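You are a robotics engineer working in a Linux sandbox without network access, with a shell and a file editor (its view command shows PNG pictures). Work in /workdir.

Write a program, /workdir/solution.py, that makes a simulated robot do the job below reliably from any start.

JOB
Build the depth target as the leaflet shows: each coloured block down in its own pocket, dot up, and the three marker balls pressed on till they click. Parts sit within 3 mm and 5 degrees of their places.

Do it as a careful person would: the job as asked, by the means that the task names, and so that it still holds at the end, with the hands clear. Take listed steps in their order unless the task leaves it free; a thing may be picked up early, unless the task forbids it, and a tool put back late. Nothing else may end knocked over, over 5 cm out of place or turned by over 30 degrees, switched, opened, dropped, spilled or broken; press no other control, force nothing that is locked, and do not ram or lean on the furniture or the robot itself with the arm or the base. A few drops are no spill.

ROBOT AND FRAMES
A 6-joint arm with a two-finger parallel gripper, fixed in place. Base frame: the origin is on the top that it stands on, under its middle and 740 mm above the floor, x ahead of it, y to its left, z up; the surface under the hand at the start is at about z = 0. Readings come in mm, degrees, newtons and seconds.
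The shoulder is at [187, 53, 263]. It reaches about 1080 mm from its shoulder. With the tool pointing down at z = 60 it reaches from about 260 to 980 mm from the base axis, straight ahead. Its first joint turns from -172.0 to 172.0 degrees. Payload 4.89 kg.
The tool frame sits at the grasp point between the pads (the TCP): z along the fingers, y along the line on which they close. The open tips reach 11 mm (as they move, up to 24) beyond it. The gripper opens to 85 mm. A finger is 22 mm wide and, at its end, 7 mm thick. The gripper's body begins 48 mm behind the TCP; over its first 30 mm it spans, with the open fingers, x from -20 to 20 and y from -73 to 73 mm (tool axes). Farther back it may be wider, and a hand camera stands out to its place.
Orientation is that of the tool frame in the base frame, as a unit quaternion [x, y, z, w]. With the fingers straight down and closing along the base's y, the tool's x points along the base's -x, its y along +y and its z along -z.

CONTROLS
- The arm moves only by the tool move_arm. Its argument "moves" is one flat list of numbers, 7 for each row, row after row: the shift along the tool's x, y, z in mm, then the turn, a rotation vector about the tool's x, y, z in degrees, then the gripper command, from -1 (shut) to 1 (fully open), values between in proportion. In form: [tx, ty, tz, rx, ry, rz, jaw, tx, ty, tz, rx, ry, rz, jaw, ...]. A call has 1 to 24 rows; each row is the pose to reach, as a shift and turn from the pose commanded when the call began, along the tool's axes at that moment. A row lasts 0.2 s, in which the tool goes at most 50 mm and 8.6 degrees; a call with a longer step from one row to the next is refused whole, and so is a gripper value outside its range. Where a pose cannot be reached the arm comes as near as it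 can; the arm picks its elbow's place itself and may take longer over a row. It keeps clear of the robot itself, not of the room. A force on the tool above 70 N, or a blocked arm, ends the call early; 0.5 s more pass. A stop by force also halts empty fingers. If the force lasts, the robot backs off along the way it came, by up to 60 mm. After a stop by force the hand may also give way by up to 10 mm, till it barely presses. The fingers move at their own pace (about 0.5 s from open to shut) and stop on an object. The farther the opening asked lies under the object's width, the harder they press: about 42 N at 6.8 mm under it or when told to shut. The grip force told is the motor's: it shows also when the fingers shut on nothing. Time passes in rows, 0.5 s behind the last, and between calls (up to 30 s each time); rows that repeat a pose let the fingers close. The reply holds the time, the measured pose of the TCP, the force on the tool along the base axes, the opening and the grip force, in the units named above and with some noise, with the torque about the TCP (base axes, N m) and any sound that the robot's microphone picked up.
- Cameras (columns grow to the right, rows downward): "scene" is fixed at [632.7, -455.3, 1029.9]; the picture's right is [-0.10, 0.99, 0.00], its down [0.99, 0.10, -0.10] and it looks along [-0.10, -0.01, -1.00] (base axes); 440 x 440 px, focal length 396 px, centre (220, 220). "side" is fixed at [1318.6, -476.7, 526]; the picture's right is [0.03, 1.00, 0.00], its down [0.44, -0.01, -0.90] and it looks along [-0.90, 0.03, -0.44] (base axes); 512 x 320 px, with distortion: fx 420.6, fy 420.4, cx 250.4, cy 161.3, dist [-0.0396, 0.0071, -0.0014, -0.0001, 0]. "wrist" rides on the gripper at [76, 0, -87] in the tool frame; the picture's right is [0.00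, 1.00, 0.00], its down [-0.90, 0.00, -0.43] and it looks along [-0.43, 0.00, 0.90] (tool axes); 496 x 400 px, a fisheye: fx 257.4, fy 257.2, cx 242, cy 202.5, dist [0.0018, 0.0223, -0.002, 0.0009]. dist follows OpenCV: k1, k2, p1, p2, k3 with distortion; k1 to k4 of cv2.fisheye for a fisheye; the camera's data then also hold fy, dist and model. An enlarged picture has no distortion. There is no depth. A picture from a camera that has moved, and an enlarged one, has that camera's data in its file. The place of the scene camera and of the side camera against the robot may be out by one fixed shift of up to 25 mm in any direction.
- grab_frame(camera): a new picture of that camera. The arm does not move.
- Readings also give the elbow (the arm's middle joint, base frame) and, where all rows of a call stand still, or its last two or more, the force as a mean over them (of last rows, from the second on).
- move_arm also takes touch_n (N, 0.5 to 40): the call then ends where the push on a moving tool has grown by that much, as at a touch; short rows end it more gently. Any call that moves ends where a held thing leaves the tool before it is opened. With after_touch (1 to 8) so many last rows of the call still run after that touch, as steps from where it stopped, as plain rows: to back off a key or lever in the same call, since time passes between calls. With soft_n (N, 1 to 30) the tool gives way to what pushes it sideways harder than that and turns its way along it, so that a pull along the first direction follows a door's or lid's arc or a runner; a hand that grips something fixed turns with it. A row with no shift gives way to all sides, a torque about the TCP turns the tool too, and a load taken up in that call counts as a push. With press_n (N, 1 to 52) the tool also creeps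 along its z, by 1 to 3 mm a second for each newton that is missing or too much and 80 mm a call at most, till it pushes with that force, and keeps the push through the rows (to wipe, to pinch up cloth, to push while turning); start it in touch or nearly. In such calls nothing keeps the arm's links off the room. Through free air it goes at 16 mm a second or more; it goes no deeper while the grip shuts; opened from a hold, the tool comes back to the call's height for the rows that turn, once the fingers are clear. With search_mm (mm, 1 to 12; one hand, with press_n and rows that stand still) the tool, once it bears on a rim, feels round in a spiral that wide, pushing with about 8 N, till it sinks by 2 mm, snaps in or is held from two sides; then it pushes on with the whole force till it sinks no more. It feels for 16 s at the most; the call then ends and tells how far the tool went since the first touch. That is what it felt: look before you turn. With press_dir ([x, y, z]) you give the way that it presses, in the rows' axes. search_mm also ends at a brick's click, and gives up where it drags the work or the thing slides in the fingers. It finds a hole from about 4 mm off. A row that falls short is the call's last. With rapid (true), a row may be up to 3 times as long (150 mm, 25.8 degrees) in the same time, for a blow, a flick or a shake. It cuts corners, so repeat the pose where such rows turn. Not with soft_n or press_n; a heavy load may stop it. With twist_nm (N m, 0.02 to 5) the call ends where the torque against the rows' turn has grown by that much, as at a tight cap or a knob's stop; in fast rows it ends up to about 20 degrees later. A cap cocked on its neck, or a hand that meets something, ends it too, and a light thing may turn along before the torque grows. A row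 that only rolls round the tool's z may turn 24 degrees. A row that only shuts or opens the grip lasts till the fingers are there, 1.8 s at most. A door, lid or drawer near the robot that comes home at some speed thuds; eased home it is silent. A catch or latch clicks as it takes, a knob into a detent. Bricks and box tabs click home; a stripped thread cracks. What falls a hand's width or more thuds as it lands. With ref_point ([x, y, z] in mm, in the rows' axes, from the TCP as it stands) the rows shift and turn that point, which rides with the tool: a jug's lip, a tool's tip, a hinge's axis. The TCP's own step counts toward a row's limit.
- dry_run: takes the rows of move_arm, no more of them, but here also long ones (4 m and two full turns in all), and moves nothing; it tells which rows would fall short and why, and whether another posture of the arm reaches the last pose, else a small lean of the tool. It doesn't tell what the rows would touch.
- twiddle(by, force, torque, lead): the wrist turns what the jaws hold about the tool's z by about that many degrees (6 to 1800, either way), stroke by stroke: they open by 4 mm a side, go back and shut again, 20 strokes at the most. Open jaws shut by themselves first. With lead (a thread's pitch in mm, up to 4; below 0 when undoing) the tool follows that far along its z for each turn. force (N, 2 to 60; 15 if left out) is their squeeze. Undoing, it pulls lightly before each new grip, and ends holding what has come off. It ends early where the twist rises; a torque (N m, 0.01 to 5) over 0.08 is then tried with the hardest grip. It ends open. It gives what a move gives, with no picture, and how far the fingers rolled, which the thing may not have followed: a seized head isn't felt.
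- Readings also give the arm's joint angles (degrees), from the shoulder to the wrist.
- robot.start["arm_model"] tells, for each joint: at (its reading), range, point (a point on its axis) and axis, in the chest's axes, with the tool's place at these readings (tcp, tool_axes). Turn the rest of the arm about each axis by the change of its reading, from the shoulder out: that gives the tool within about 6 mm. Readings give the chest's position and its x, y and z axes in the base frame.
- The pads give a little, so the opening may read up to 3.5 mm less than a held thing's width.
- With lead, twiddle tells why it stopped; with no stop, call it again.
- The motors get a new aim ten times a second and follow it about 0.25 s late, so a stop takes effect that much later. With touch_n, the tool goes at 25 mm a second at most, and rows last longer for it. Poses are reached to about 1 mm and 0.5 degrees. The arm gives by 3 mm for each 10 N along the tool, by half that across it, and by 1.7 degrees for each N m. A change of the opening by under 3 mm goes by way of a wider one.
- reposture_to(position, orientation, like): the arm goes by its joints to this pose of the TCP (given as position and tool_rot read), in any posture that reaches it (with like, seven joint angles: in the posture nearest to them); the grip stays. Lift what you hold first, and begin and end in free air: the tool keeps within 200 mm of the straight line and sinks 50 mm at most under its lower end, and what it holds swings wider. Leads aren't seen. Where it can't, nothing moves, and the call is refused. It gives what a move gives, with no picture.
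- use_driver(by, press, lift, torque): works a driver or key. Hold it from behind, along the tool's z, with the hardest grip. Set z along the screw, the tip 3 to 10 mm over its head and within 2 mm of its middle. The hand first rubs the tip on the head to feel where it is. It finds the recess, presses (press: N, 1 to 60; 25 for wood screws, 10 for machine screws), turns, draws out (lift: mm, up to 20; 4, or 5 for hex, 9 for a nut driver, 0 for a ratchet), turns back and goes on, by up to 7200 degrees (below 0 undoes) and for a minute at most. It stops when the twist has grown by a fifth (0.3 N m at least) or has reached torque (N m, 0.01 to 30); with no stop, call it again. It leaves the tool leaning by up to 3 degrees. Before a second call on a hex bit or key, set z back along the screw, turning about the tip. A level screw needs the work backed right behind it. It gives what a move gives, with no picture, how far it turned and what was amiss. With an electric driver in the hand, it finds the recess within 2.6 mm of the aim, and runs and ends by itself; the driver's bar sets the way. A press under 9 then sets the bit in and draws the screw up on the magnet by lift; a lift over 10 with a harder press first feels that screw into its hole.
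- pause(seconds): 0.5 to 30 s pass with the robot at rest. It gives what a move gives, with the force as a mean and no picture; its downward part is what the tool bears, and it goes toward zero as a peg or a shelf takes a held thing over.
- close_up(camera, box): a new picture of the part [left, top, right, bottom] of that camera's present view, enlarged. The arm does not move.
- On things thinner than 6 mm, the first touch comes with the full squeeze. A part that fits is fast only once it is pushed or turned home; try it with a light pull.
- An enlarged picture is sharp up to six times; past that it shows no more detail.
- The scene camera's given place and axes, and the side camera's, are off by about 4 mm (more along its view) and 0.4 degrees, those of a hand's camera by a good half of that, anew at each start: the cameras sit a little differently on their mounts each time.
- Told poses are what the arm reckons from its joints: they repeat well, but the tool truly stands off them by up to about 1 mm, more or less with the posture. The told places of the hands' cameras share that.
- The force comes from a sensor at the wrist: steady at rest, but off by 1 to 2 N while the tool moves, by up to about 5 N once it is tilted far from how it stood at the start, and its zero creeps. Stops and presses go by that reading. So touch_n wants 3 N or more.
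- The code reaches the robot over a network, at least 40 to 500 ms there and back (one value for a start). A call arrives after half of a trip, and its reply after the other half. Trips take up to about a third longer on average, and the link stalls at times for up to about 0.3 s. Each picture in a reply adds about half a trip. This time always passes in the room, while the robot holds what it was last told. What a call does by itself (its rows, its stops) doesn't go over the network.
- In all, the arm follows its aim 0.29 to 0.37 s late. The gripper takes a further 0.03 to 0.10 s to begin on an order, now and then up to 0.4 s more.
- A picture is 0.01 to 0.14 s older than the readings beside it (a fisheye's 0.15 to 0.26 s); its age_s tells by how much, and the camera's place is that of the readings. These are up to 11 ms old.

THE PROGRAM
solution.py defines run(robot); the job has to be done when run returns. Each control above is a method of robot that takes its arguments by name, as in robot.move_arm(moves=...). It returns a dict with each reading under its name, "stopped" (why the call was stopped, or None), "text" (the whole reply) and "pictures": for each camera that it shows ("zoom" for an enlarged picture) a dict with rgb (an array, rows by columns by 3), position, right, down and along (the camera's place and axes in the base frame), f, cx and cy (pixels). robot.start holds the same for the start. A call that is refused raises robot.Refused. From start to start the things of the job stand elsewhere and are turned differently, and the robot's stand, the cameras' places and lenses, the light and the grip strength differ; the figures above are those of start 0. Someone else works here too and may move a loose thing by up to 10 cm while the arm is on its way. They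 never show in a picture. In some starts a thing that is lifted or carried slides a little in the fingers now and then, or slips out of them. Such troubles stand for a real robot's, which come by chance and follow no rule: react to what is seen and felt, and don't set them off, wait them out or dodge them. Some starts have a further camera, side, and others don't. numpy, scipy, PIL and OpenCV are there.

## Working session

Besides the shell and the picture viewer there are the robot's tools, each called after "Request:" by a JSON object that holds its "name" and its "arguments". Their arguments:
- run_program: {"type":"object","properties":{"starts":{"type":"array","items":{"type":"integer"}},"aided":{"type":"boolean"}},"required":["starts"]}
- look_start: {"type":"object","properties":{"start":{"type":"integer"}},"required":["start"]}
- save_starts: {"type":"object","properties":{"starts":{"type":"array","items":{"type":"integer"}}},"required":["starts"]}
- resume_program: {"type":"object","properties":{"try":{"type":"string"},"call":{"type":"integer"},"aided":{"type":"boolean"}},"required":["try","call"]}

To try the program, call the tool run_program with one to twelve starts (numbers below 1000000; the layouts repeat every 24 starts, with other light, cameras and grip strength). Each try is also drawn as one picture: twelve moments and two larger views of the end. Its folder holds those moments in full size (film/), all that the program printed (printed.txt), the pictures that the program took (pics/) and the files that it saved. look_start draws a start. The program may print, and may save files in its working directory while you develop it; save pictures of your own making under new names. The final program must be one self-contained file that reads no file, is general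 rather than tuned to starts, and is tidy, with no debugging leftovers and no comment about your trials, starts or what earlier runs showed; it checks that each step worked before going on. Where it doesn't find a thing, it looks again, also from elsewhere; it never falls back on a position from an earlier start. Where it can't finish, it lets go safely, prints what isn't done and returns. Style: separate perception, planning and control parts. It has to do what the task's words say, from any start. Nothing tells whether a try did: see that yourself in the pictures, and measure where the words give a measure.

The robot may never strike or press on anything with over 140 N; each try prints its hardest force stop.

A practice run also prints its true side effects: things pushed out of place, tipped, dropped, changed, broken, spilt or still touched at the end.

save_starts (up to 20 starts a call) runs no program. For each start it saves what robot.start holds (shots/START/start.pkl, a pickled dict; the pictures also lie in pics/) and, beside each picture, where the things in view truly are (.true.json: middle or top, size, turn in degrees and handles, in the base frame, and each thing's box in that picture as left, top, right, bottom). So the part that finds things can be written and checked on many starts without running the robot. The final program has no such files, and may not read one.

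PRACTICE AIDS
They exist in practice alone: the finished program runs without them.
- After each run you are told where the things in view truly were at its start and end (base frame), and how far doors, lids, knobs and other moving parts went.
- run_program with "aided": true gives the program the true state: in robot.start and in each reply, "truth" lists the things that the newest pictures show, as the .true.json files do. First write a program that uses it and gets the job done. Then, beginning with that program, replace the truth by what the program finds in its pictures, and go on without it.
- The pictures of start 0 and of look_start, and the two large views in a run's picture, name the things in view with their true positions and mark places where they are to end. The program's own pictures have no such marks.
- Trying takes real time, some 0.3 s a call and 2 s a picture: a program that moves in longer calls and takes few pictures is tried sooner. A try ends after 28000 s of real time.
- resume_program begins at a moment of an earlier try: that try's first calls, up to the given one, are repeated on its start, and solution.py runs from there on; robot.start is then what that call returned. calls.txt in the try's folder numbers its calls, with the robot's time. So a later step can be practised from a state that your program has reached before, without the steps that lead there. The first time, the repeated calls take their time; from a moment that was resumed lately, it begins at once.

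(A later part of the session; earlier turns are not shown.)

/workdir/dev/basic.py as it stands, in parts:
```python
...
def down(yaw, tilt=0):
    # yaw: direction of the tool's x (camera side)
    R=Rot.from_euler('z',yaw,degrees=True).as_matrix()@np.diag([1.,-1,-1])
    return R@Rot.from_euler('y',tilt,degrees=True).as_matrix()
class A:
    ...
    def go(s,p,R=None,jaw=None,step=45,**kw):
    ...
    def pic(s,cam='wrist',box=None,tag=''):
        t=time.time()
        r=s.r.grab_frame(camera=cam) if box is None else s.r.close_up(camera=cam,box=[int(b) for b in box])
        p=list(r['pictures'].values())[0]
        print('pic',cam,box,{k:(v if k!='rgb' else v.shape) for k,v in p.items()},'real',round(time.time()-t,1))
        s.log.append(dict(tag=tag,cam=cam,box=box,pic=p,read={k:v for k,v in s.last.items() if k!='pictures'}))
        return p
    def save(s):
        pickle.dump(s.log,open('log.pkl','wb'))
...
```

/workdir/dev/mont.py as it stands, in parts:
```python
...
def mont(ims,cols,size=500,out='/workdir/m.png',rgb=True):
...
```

View /workdir/m.png

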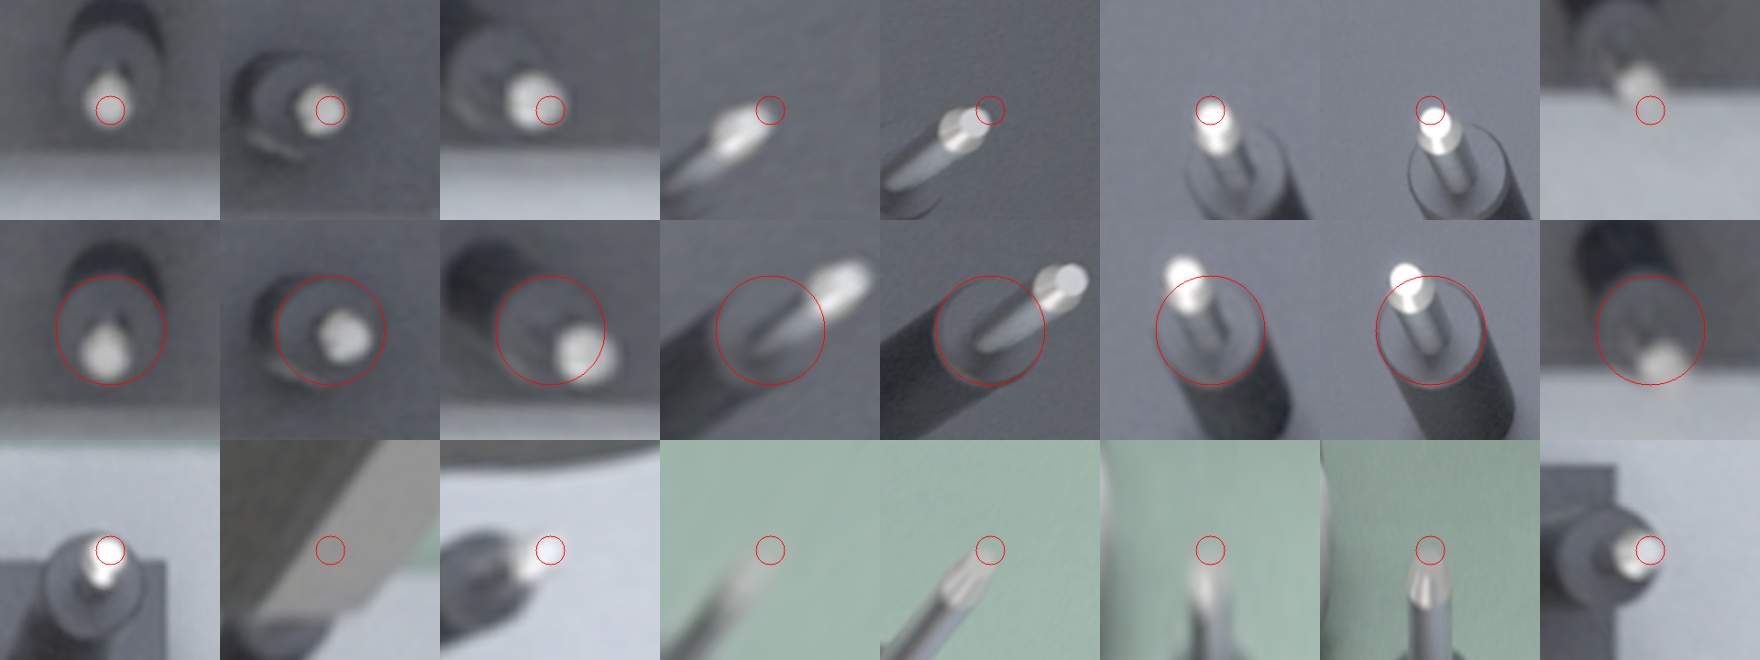

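```bash
cd /workdir; cat > src/00_head.py <<'E'
"""Builds the depth target: eight keyed blocks into their pockets, then three marker balls onto their posts.

The file has these parts: geometry, the kit, the robot, perception, planning, control, and the job that uses them.
Lengths are in mm and angles in degrees; a pose is a 4 x 4 matrix in the base frame unless said otherwise.
"""
import itertools
from dataclasses import dataclass, field

import cv2
import numpy as np
from scipy import ndimage
from scipy.spatial.transform import Rotation

E
cat > src/10_geometry.py <<'E'

# ======================================================================================================================
# Geometry
# ======================================================================================================================

X, Y, Z = np.eye(3)


def unit(v):
    v = np.asarray(v, float)
    return v / np.maximum(np.linalg.norm(v, axis=-1, keepdims=True), 1e-9)


def turn(vector):
    """Rotation matrix of a rotation vector."""
    return Rotation.from_rotvec(vector, degrees=True).as_matrix()


def turn_vector(matrix):
    return Rotation.from_matrix(matrix).as_rotvec(degrees=True)


def swing(a, b):
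    """The shortest rotation that takes direction a to direction b."""
    return turn(unit(np.cross(a, b)) * angle(a, b))


def angle(a, b):
    return np.degrees(np.arccos(np.clip(np.sum(unit(a) * unit(b), axis=-1), -1, 1)))


def heading(v):
    return np.degrees(np.arctan2(v[..., 1], v[..., 0]))


def wrap(degrees):
    return (degrees + 180) % 360 - 180


def pose(rotation=np.eye(3), position=(0, 0, 0)):
    rotation, position = np.asarray(rotation, float), np.asarray(position, float)
    result = np.zeros(np.broadcast_shapes(rotation.shape[:-2], position.shape[:-1]) + (4, 4))
    result[..., :3, :3], result[..., :3, 3], result[..., 3, 3] = rotation, position, 1
    return result


def level_pose(x, y, z, yaw):
    return pose(turn(Z * yaw), (x, y, z))


def shifted(frame, offset):
    """The pose moved along the base axes."""
    return pose(position=offset) @ frame


def inverse(frame):
    return np.linalg.inv(frame)


def carry(frame, points):
    """Points given in the frame, seen from outside it."""
    return np.asarray(points, float) @ frame[:3, :3].T + frame[:3, 3]


def difference(a, b):
    """Distance and angle between two poses."""
    return np.linalg.norm(a[:3, 3] - b[:3, 3]), np.linalg.norm(turn_vector(a[:3, :3].T @ b[:3, :3]))


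def lean(frame):
    """How far the frame's z is from straight up."""
    return angle(frame[..., :3, 2], Z)


def grid(*axes):
    return np.stack(np.meshgrid(*axes, indexing="ij"), axis=-1).reshape(-1, len(axes))


class Boxes:
    """A set of oriented boxes: the shape in which everything is checked for collisions and for blocking a view."""

    def __init__(self, frames=(), halves=()):
        self.frames = np.asarray(frames, float).reshape(-1, 4, 4)
        self.halves = np.asarray(halves, float).reshape(-1, 3)

    @staticmethod
    def between(low, high):
        low, high = np.asarray(low, float), np.asarray(high, float)
        return Boxes(pose(position=(low + high) / 2), abs(high - low) / 2)

    @staticmethod
    def bar(a, b, side, half_side, half_across, overhang=0.0):
        """A box from point a to point b, with its x along side."""
        a, b = np.asarray(a, float), np.asarray(b, float)
        along = unit(b - a)
        axes = np.column_stack([side, np.cross(along, side), along])
        return Boxes(pose(axes, (a + b) / 2), (half_side, half_across, np.linalg.norm(b - a) / 2 + overhang))

    def __add__(self, other):
        return Boxes(np.concatenate([self.frames, other.frames]), np.concatenate([self.halves, other.halves]))

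    def at(self, frame):
        return Boxes(frame @ self.frames, self.halves)

    def grown(self, margin):
        return Boxes(self.frames, self.halves + margin)

    def distance(self, points):
        """Distance from each point to the nearest box."""
        local = np.einsum("...bi,bij->...bj", points[..., None, :] - self.frames[:, :3, 3], self.frames[:, :3, :3])
        return np.linalg.norm(np.maximum(abs(local) - self.halves, 0), axis=-1).min(axis=-1, initial=np.inf)

    def hide(self, eye, points):
        """Which points have a box between them and the eye."""
        axes = self.frames[:, :3, :3]
        start = np.einsum("bi,bij->bj", eye - self.frames[:, :3, 3], axes)
        ray = np.einsum("ni,bij->nbj", points - eye, axes)
        ray[abs(ray) < 1e-9] = 1e-9
        middle, spread = -start / ray, self.halves / abs(ray)
        enter, leave = (middle - spread).max(axis=2), (middle + spread).min(axis=2)
        return ((enter < leave) & (enter < 1) & (leave > 0)).any(axis=1)

    def gap(self, other, limit=40.0):
        """Smallest gap to the other boxes by separating axes, capped at the limit; below 0 they overlap."""
        offset = self.frames[:, None, :3, 3] - other.frames[:, :3, 3]
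        local = np.einsum("abi,bij->abj", offset, other.frames[:, :3, :3])
        reach = np.linalg.norm(self.halves, axis=1)[:, None] + limit
        mine, theirs = np.nonzero(np.linalg.norm(np.maximum(abs(local) - other.halves, 0), axis=2) < reach)
        if not len(mine):
            return limit
        a, b, t = other.halves[theirs], self.halves[mine], local[mine, theirs]
        r = other.frames[theirs, :3, :3].transpose(0, 2, 1) @ self.frames[mine, :3, :3]
        s, u, v = abs(r), [1, 2, 0], [2, 0, 1]
        faces_a = abs(t) - a - np.einsum("nij,nj->ni", s, b)
        faces_b = abs(np.einsum("nij,ni->nj", r, t)) - b - np.einsum("nij,ni->nj", s, a)
        edges = (abs(t[:, v, None] * r[:, u] - t[:, u, None] * r[:, v])
                 - a[:, u, None] * s[:, v] - a[:, v, None] * s[:, u]
                 - b[:, None, u] * s[:, :, v] - b[:, None, v] * s[:, :, u])
        edges = np.where(s < 0.999, edges / np.sqrt(np.maximum(1 - r * r, 1e-4)), -np.inf)
        return min(limit, np.hstack([faces_a, faces_b, edges.reshape(-1, 9)]).max(axis=1).min())

E
cat > src/30_robot.py <<'E'

# ======================================================================================================================
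# The robot
# ======================================================================================================================

JAW_SPAN = 85.0
PAD_HALF_WIDTH = 11.0
POINTING_DOWN = np.diag([1.0, -1.0, -1.0])
CAMERA_MOUNT = pose([[0, -0.9025, -0.4307], [1, 0, 0], [0, -0.4307, 0.9025]], (76, 0, -87))

SHOULDER = np.array([60.0, 0.0, 263.0])
UPPER_ARM, FOREARM, SIDE_OFFSET, WRIST_LINK, WRIST_TO_TCP = 425.0, 392.0, 134.0, 100.0, 242.0
JOINT_RANGE = np.array([[-165, 165], [-85, 105], [14, 155], [-55, 262], [22, 158], [-171, 171]], float)


def tip_reach(opening):
    """How far the fingertips lie beyond the TCP at this opening."""
    return np.sqrt(57.5 ** 2 - (opening / 2 - 5.7) ** 2) - 33.0


def hand_boxes(opening):
    """The gripper and its camera in the tool frame."""
    half, tip = opening / 2, tip_reach(opening)
    crank = np.radians(32.6) - np.arcsin((half - 5.7) / 57.5)
    boxes = Boxes.between((-31, -38, -150), (31, 38, -62)) + Boxes.between((-42, -42, -185), (42, 42, -112))
    boxes += Boxes.between((30, -22, -128), (104, 22, -84))
    for side in (-1, 1):
        knuckle = (0, side * (half + 25.5), tip - 51)
        elbow = (0, side * (30.6 + 31.8 * np.cos(crank)), -83.5 + 31.8 * np.sin(crank))
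        boxes += Boxes.between((-PAD_HALF_WIDTH, side * half, tip - 38), (PAD_HALF_WIDTH, side * (half + 7.5), tip))
        boxes += Boxes.bar((0, side * (half + 6), tip - 22), knuckle, X, 13.5, 6, 3)
        boxes += Boxes.bar(knuckle, elbow, X, 14, 7, 6)
        boxes += Boxes.bar(elbow, (0, side * 30.6, -83.5), X, 14, 8, 6)
        boxes += Boxes.bar((0, side * (half + 7.5), tip - 44.5), (0, side * 13.2, -77.5), X, 19.5, 6, 6)
    return boxes


def joints_for(tool):
    """Joint angles, elbow up, for a tool pose; None where that is out of the arm's easy range."""
    wrist = tool[:3, 3] - WRIST_TO_TCP * tool[:3, 2] - SHOULDER
    radius = np.hypot(wrist[0], wrist[1])
    if radius < 2 * SIDE_OFFSET:
        return None
    base = np.arctan2(wrist[1], wrist[0]) - np.arcsin(SIDE_OFFSET / radius)
    outward, sideways = np.array([np.cos(base), np.sin(base), 0]), np.array([-np.sin(base), np.cos(base), 0])
    pitch = np.arctan2(-tool[:3, 2] @ outward, -tool[2, 2])
    link = np.cos(pitch) * outward - np.sin(pitch) * Z
    roll = np.arctan2(-link @ tool[:3, 1], -link @ tool[:3, 0])
    out, up = (wrist - WRIST_LINK * link) @ outward, (wrist - WRIST_LINK * link)[2]
    bend = (out ** 2 + up ** 2 - UPPER_ARM ** 2 - FOREARM ** 2) / (2 * UPPER_ARM * FOREARM)
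    if abs(bend) > 1:
        return None
    elbow = np.arccos(bend)
    shoulder = np.arctan2(out, up) - np.arctan2(FOREARM * np.sin(elbow), UPPER_ARM + FOREARM * bend)
    joints = np.degrees([base, shoulder, elbow, shoulder + elbow - pitch, np.arccos(tool[:3, 2] @ sideways), -roll])
    return joints if np.all((joints >= JOINT_RANGE[:, 0]) & (joints <= JOINT_RANGE[:, 1])) else None


def arm_boxes(tool, joints):
    """The forearm and the wrist in the base frame."""
    base, shoulder, elbow, bend = np.radians(joints[:4])
    outward, sideways = np.array([np.cos(base), np.sin(base), 0]), np.array([-np.sin(base), np.cos(base), 0])
    pitch = shoulder + elbow - bend
    link = np.cos(pitch) * outward - np.sin(pitch) * Z
    last = tool[:3, 3] - WRIST_TO_TCP * tool[:3, 2]
    middle = last - WRIST_LINK * link
    first = middle - 127 * sideways
    top = SHOULDER + 7 * sideways + UPPER_ARM * (np.sin(shoulder) * outward + np.cos(shoulder) * Z)
    return (Boxes.bar(top, first, sideways, 58, 50, 42) + Boxes.bar(first, middle, link, 42, 42, 42)
            + Boxes.bar(middle, last, sideways, 42, 42, 50)
            + Boxes.bar(last - 55 * tool[:3, 2], last + 60 * tool[:3, 2], link, 42, 42))

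E
cat > dev/t_kin.py <<'E'
exec(open('src/00_head.py').read()+open('src/10_geometry.py').read()+open('src/30_robot.py').read())
import pickle
np.set_printoptions(precision=1,suppress=True)
L=pickle.load(open('runs/005_start19/log.pkl','rb'))
for l in L[::3]:
    r=l['read'];T=pose(Rotation.from_quat(r['tool_rot']).as_matrix(),r['position'])
    print(joints_for(T),r['joint angles'])
    p=l['pic']
    if l['cam']=='wrist': print((inverse(T)@pose(np.array([p['right'],p['down'],p['along']]).T,p['position']))[:3].round(4).ravel().tolist())
E
python3 dev/t_kin.py
cat dev/basic.py - > solution.py <<'E'
def sbox(cam,X,h):
    d=np.array(X)-cam['position'];z=d@cam['along'];u=cam['cx']+cam['f']*(d@cam['right'])/z;v=cam['cy']+cam['f']*(d@cam['down'])/z
    return [u-h*1.6,v-h,u+h*1.6,v+h]
def run(robot):
    a=A(robot); cam=robot.start['pictures']['side']
    a.go(a.p+[0,0,100])
    P=np.array([880,20,220.]); d=cam['position']-P; yaw=np.degrees(np.arctan2(d[1],d[0]))
    for y,j in ((yaw+180,1),(yaw+180,-0.1),(yaw+90,-0.1)):
        a.go(P,down(y),jaw=j); a.go(P); a.pic('side',sbox(cam,P+[0,0,70],70))
    a.go([700,-100,150],down(180))
    print('small moves')
    for d in ([.3,0,0],[.3,0,0],[.3,0,0],[-.3,0,0],[-.3,0,0],[-.3,0,0],[0,.5,0],[0,.5,0],[0,-.5,0],[0,-.5,0],[0,0,0],[0,0,-10],[0,0,-10],[0,0,-10],[0,0,0],[0,0,10],[0,0,-2],[0,0,-2]):
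        a.go(a.p+d)
    a.pic(box=[150,180,340,370])
    a.go(a.p,jaw=-1);a.go(a.p)
    a.pic(box=[150,180,340,370])
    a.save()
E
```

```text
[-21.2  37.4  77.  114.5  90.  -21.1] [-21.2, 37.5, 0.0, 77.0, 114.5, 90.0, -21.2]
[0.0007, -0.9024, -0.4309, 75.799, 1.0, 0.0004, 0.0008, -0.5516, -0.0005, -0.4309, 0.9024, -86.2]
[-21.8  36.8  78.  114.9  90.2  68. ] [-21.8, 36.9, 0.0, 78.0, 114.9, 90.1, 68.0]
[0.0015, -0.9034, -0.4287, 75.357, 1.0, 0.0013, 0.0006, -0.0865, 0.0001, -0.4287, 0.9034, -86.2135]
[-21.6  36.   79.6 115.5  89.9 158.5] [-21.6, 36.0, 0.0, 79.5, 115.5, 89.9, 158.5]
[-0.0003, -0.9027, -0.4305, 75.8009, 1.0, 0.0001, -0.001, 0.2752, 0.0009, -0.4305, 0.9027, -86.6009]
[ -3.2  56.2  46.   84.6 120.6 121.8] [-3.2, 56.2, 0.0, 46.1, 84.7, 120.6, 121.7]
[-0.0001, -0.9034, -0.4288, 75.5313, 1.0, -0.0, -0.0002, 0.1199, 0.0001, -0.4289, 0.9034, -86.3942]
[ -3.2  56.2  46.   84.6 120.6 121.8] [-3.2, 56.2, 0.0, 46.1, 84.7, 120.6, 121.7]
[-0.0009, -0.9036, -0.4284, 75.275, 1.0, -0.0007, -0.0005, 0.2202, 0.0002, -0.4284, 0.9035, -86.4595]
[ -4.5  29.4 107.2 158.4 118.3  49.7] [-4.6, 29.4, 0.0, 107.2, 158.5, 118.2, 49.7]
[-0.0016, -0.9034, -0.4288, 75.3679, 1.0, -0.0015, -0.0005, -0.0854, -0.0002, -0.4289, 0.9034, -86.4893]
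[ 17.1  34.3 121.6 171.1 138.3  70.1] [17.1, 34.3, 0.0, 121.6, 171.2, 138.3, 70.1]
[-0.0008, -0.903, -0.4297, 76.0816, 1.0, -0.0012, 0.0005, -0.3221, -0.0009, -0.4298, 0.9028, -86.4631]
[-20.7  42.  100.9 162.7 131.3  61.8] [-20.7, 42.1, 0.0, 101.0, 162.8, 131.3, 61.8]
[0.0006, -0.9029, -0.4298, 76.1509, 1.0, 0.0006, 0.0004, -0.0851, -0.0, -0.4298, 0.9029, -86.3422]
```

Request:
{"name": "run_program", "arguments": {"starts": [19]}}

```text
start 19: the program ran to its end; ended at 41 s after 33 calls; force stops 0; side effects: none; picture: runs/006_start19/film.png
truly, at the start (base frame, mm): target plate middle [769.0, -134.0, 45.0], turned -180.0 degrees; white block middle [1060.0, 26.0, 43.0], turned 84.0 degrees; red block middle [505.0, -69.0, 37.0], turned 37.0 degrees; blue block middle [533.0, -159.0, 40.0], turned -25.0 degrees; yellow block middle [1045.0, -151.0, 34.0], turned 71.0 degrees; green block middle [495.0, 31.0, 28.0], turned -155.0 degrees; purple block middle [948.0, -143.0, 22.0], turned -40.0 degrees; orange block middle [891.0, -295.0, 21.0], turned -40.0 degrees; teal block middle [701.0, 46.0, 25.0], turned -33.0 degrees; marker ball middle [964.0, 28.0, 24.0], turned 1.0 degrees; marker ball middle [617.0, 63.0, 24.0], turned -90.0 degrees; marker ball middle [684.0, -328.0, 9.0], turned -177.0 degrees; leaflet middle [811.0, -464.0, 133.0], turned -180.0 degrees; target kit board middle [769.0, -94.0, 5.0], turned -180.0 degrees
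truly, at the end (base frame, mm): target plate middle [769.0, -134.0, 45.0], turned -180.0 degrees; white block middle [1060.0, 26.0, 43.0], turned 84.0 degrees; red block middle [505.0, -69.0, 37.0], turned 37.0 degrees; blue block middle [533.0, -159.0, 40.0], turned -25.0 degrees; yellow block middle [1045.0, -151.0, 34.0], turned 71.0 degrees; green block middle [495.0, 31.0, 28.0], turned -155.0 degrees; purple block middle [948.0, -143.0, 22.0], turned -40.0 degrees; orange block middle [891.0, -295.0, 21.0], turned -40.0 degrees; teal block middle [701.0, 46.0, 25.0], turned -33.0 degrees; marker ball middle [964.0, 28.0, 24.0], turned 1.0 degrees; marker ball middle [617.0, 63.0, 24.0], turned -90.0 degrees; marker ball middle [684.0, -328.0, 9.0], turned -177.0 degrees; target kit board middle [769.0, -94.0, 5.0], turned -180.0 degrees; leaflet middle [811.0, -464.0, 133.0], turned -180.0 degrees
 700. -100.  150.] -> [700.5, -100.3, 150.3] rot err [ 0.    0.   -0.11] None [] [-0.7, 0.5, -0.1] 38.6 0.0 t 23.8 real 1.2
go [700.  -99.5 150. ] -> [700.5, -100.3, 150.3] rot err [ 0.    0.   -0.11] None [] [-0.4, 0.8, 0.1] 38.6 0.1 t 24.9 real 1.2
go [700. -99. 150.] -> [700.2, -99.1, 150.2] rot err [ 0.    0.   -0.11] None [] [0.1, 0.6, 0.5] 38.6 0.1 t 26.1 real 1.6
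go [700.  -99.5 150. ] -> [700.2, -99.2, 150.2] rot err [ 0.    0.   -0.11] None [] [-0.1, 0.3, 0.4] 38.6 0.1 t 27.3 real 1.1
go [ 700. -100.  150.] -> [700.4, -100.2, 150.4] rot err [ 0.    0.   -0.11] None [] [-0.3, 0.6, 0.5] 38.6 0.0 t 28.4 real 1.2
go [ 700. -100.  150.] -> [700.4, -100.2, 150.4] rot err [ 0.    0.   -0.11] None [] [-0.1, 0.3, 0.3] 38.6 0.0 t 29.6 real 1.1
go [ 700. -100.  140.] -> [700.6, -100.0, 139.9] rot err [ 0.    0.   -0.11] None [] [0.1, 0.3, 0.8] 38.6 0.0 t 30.7 real 1.1
go [ 700. -100.  130.] -> [700.5, -100.1, 130.4] rot err [ 0.    0.   -0.11] None [] [-0.3, 0.1, 0.7] 38.6 0.0 t 31.9 real 1.6
go [ 700. -100.  120.] -> [700.4, -100.0, 120.4] rot err [ 0.    0.   -0.11] None [] [-0.3, 0.1, 0.6] 38.6 0.1 t 33.0 real 1.1
go [ 700. -100.  120.] -> [700.4, -100.0, 120.5] rot err [ 0.    0.   -0.11] None [] [-0.4, -0.1, 0.5] 38.6 0.1 t 34.2 real 1.1
go [ 700. -100.  130.] -> [700.0, -99.9, 130.2] rot err [ 0.    0.   -0.11] None [] [-0.2, -0.3, -0.2] 38.6 0.0 t 35.4 real 0.8
go [ 700. -100.  128.] -> [700.2, -100.0, 128.2] rot err [ 0.    0.   -0.11] None [] [-0.5, 0.3, 0.8] 38.6 0.1 t 36.5 real 0.8
go [ 700. -100.  126.] -> [700.3, -100.0, 126.0] rot err [ 0.    0.   -0.11] None [] [-1.2, -0.2, 0.7] 38.6 0.0 t 37.7 real 1.3
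pic wrist [150, 180, 340, 370] {'position': array([ 624.7, -100.4,  212.3]), 'right': array([-0.001 ,  1.    ,  0.0013]), 'down': array([9.025e-01, 4.000e-04, 4.306e-01]), 'along': array([ 0.4306,  0.0016, -0.9025]), 'f': 547.8, 'cx': 239.1, 'cy': 53.5, 'age_s': 0.259, 'rgb': (496, 496, 3)} real 1.4
go [ 700. -100.  126.] -> [700.3, -100.0, 126.0] rot err [ 0.    0.   -0.11] None [] [-1.0, 0.2, 0.4] 0.0 25.3 t 39.2 real 1.6
go [ 700. -100.  126.] -> [700.3, -100.0, 126.0] rot err [ 0.    0.   -0.11] None [] [-0.9, -0.3, 0.6] 0.0 24.9 t 40.4 real 1.3
pic wrist [150, 180, 340, 370] {'position': array([ 624.7, -100.4,  212.3]), 'right': array([-0.001 ,  1.    ,  0.0013]), 'down': array([9.025e-01, 4.000e-04, 4.306e-01]), 'along': array([ 0.4306,  0.0017, -0.9025]), 'f': 547.8, 'cx': 239.1, 'cy': 53.5, 'age_s': 0.24, 'rgb': (496, 496, 3)} real 1.4
```

```bash
cd /workdir; grep -E '^(go|small)' runs/006_start19/printed.txt | cut -c1-110 | sed -n '8,20p'; cat > dev/t_hand.py <<'E'
exec(open('src/00_head.py').read()+open('src/10_geometry.py').read()+open('src/30_robot.py').read())
import sys;sys.path.insert(0,'dev');from mont import *;import pickle
L=pickle.load(open('runs/006_start19/log.pkl','rb'))
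def proj(p,X):
    d=X-p['position']; z=d@p['along']; return np.stack([p['cx']+p['f']*(d@p['right'])/z,p['cy']+p['f']*(d@p['down'])/z],-1)
out=[];out2=[]
for l in L:
    r=l['read'];T=pose(Rotation.from_quat(r['tool_rot']).as_matrix(),r['position']);p=l['pic']
    im=cv2.resize((255*(p['rgb']/255.)**.55).astype(np.uint8),None,fx=2,fy=2,interpolation=cv2.INTER_CUBIC)
    B=hand_boxes(r['grip_width']).at(T)+arm_boxes(T,joints_for(T))
    o=im.copy()
    for F,h in zip(B.frames,B.halves):
        C=carry(F,grid([-1,1],[-1,1],[-1,1])*h)
        if ((C-p['position'])@p['along']).min()<5: continue
        cv2.polylines(o,[cv2.convexHull((proj(p,C)*2).astype(np.int32))],True,(255,0,0),1)
    if l['cam']=='side': o=o[:,190:830]
    out.append(o)
mont(out,3,600)
E
python3 dev/t_hand.py
```

```text
go [ 700. -100.  150.] -> [700.3, -100.6, 150.5] rot err [-0.   -0.11 -0.11] None [] [-0.3, 0.9, 0.4] 38.6 0.0
small moves
go [ 700.3 -100.   150. ] -> [700.6, -100.2, 150.2] rot err [ 0.    0.   -0.11] None [] [-0.3, 0.1, 0.7] 38.6 
go [ 700.6 -100.   150. ] -> [700.6, -100.2, 150.2] rot err [ 0.    0.   -0.11] None [] [-0.4, 0.1, 0.8] 38.6 
go [ 700.9 -100.   150. ] -> [701.6, -99.9, 150.2] rot err [ 0.    0.   -0.11] None [] [-0.4, 0.0, 0.3] 38.6 0
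go [ 700.6 -100.   150. ] -> [701.6, -99.9, 150.3] rot err [ 0.    0.   -0.11] None [] [-0.5, -0.1, 0.5] 38.6 
go [ 700.3 -100.   150. ] -> [700.5, -100.3, 150.3] rot err [ 0.    0.   -0.11] None [] [-0.4, 0.8, 0.1] 38.6 
go [ 700. -100.  150.] -> [700.5, -100.3, 150.3] rot err [ 0.    0.   -0.11] None [] [-0.7, 0.5, -0.1] 38.6 0.
go [700.  -99.5 150. ] -> [700.5, -100.3, 150.3] rot err [ 0.    0.   -0.11] None [] [-0.4, 0.8, 0.1] 38.6 0.1
go [700. -99. 150.] -> [700.2, -99.1, 150.2] rot err [ 0.    0.   -0.11] None [] [0.1, 0.6, 0.5] 38.6 0.1 t 26
go [700.  -99.5 150. ] -> [700.2, -99.2, 150.2] rot err [ 0.    0.   -0.11] None [] [-0.1, 0.3, 0.4] 38.6 0.1 
go [ 700. -100.  150.] -> [700.4, -100.2, 150.4] rot err [ 0.    0.   -0.11] None [] [-0.3, 0.6, 0.5] 38.6 0.0
go [ 700. -100.  150.] -> [700.4, -100.2, 150.4] rot err [ 0.    0.   -0.11] None [] [-0.1, 0.3, 0.3] 38.6 0.0
```

View /workdir/m.png

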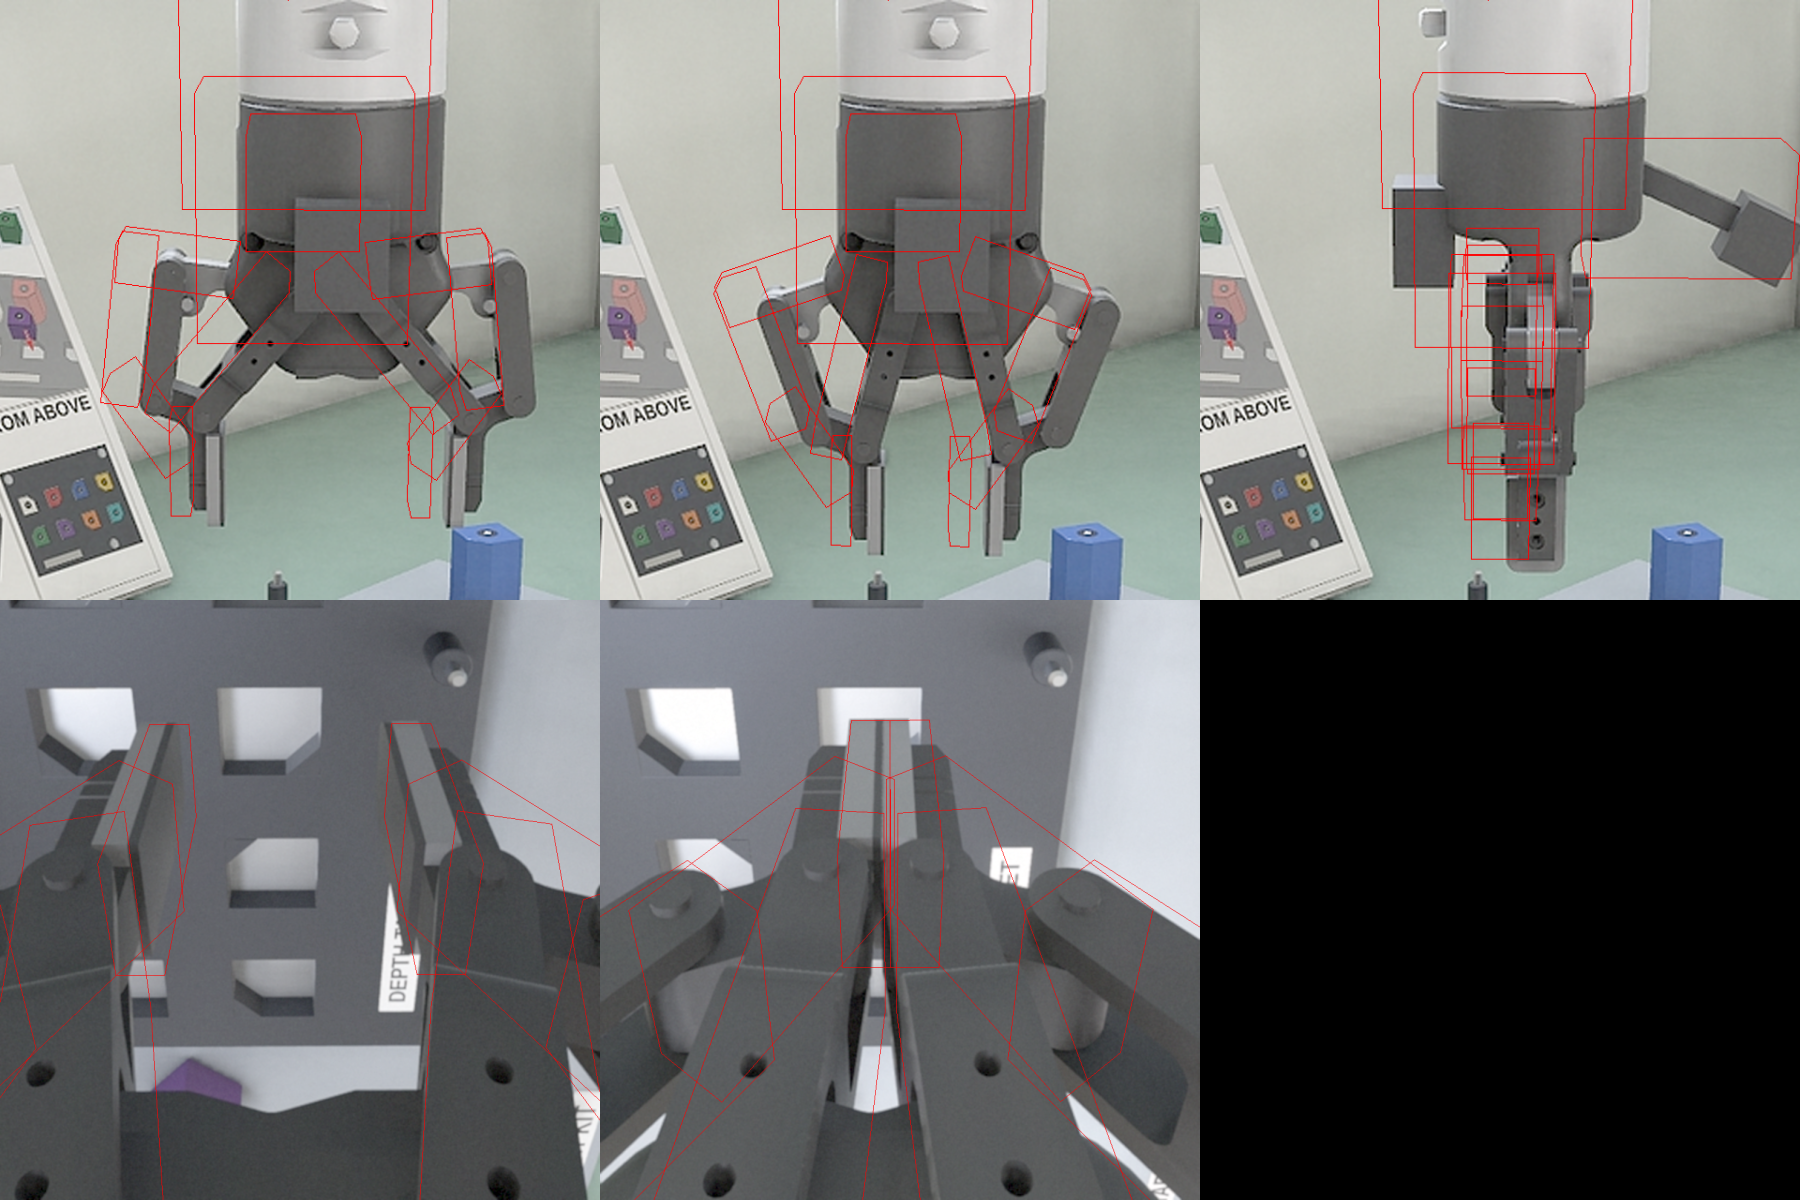

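```bash
cd /workdir; cat > dev/t_room.py <<'E'
exec(open('src/00_head.py').read()+open('src/10_geometry.py').read())
import sys;sys.path.insert(0,'dev');from mont import *;import pickle,json
def proj(p,X):
    d=X-p['position']; z=d@p['along']; return np.stack([p['cx']+p['f']*(d@p['right'])/z,p['cy']+p['f']*(d@p['down'])/z],-1)
out=[]
for s in (4,1,16):
    p=pickle.load(open(f'shots/{s}/start.pkl','rb'))['pictures']['scene']
    g=np.arange(-300,400,1.25); Xx,Yy=np.meshgrid(g,-g); uv=proj(p,np.stack([Xx,Yy,Xx*0+100],-1)).astype(np.float32)-.5
    im=cv2.remap(p['rgb'],uv[...,0],uv[...,1],cv2.INTER_CUBIC); im=(255*(im/255.)**.5).astype(np.uint8)
    for k in range(0,560,80): cv2.line(im,(k,0),(k,560),(255,0,0),1); cv2.line(im,(0,k),(560,k),(255,0,0),1)
    out.append(im)
for s in (3,13,17):
    p=pickle.load(open(f'shots/{s}/start.pkl','rb'))['pictures']['side']; out.append((255*(p['rgb']/255.)**.7).astype(np.uint8))
mont(out,3,560)
import glob
for s in range(24):
    T={}
    for f in glob.glob(f'shots/{s}/pics/*.true.json'):
        for t in json.load(open(f))['things']: T[t['name']]=t
    if 'leaflet' in T and 'target kit board' in T:
        b=T['target kit board'];l=T['leaflet'];B=level_pose(*b['centre'],b['yaw']);print(s,carry(inverse(B),l['centre']).round(),wrap(l['yaw']-b['yaw']),carry(inverse(B),T['target plate']['centre']).round(), carry(inverse(B),[0,0,0]).round())
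E
python3 dev/t_room.py
```

```text
1 [ 57. 371. 128.] -1.0 [-22.  57.  40.] [734. -39.  -5.]
3 [-10. 348. 128.] -3.0 [ 0. 40. 40.] [670. -45.  -5.]
7 [-49. 357. 128.] -2.0 [ 0. 40. 40.] [719. -95.  -5.]
8 [ 50. 341. 128.] -2.0 [ 0. 40. 40.] [570. 205.  -5.]
15 [ 84. 344. 128.] 1.0 [ 0. 40. 40.] [769. -94.  -5.]
19 [-42. 370. 128.] 0.0 [ 0. 40. 40.] [769. -94.  -5.]
```

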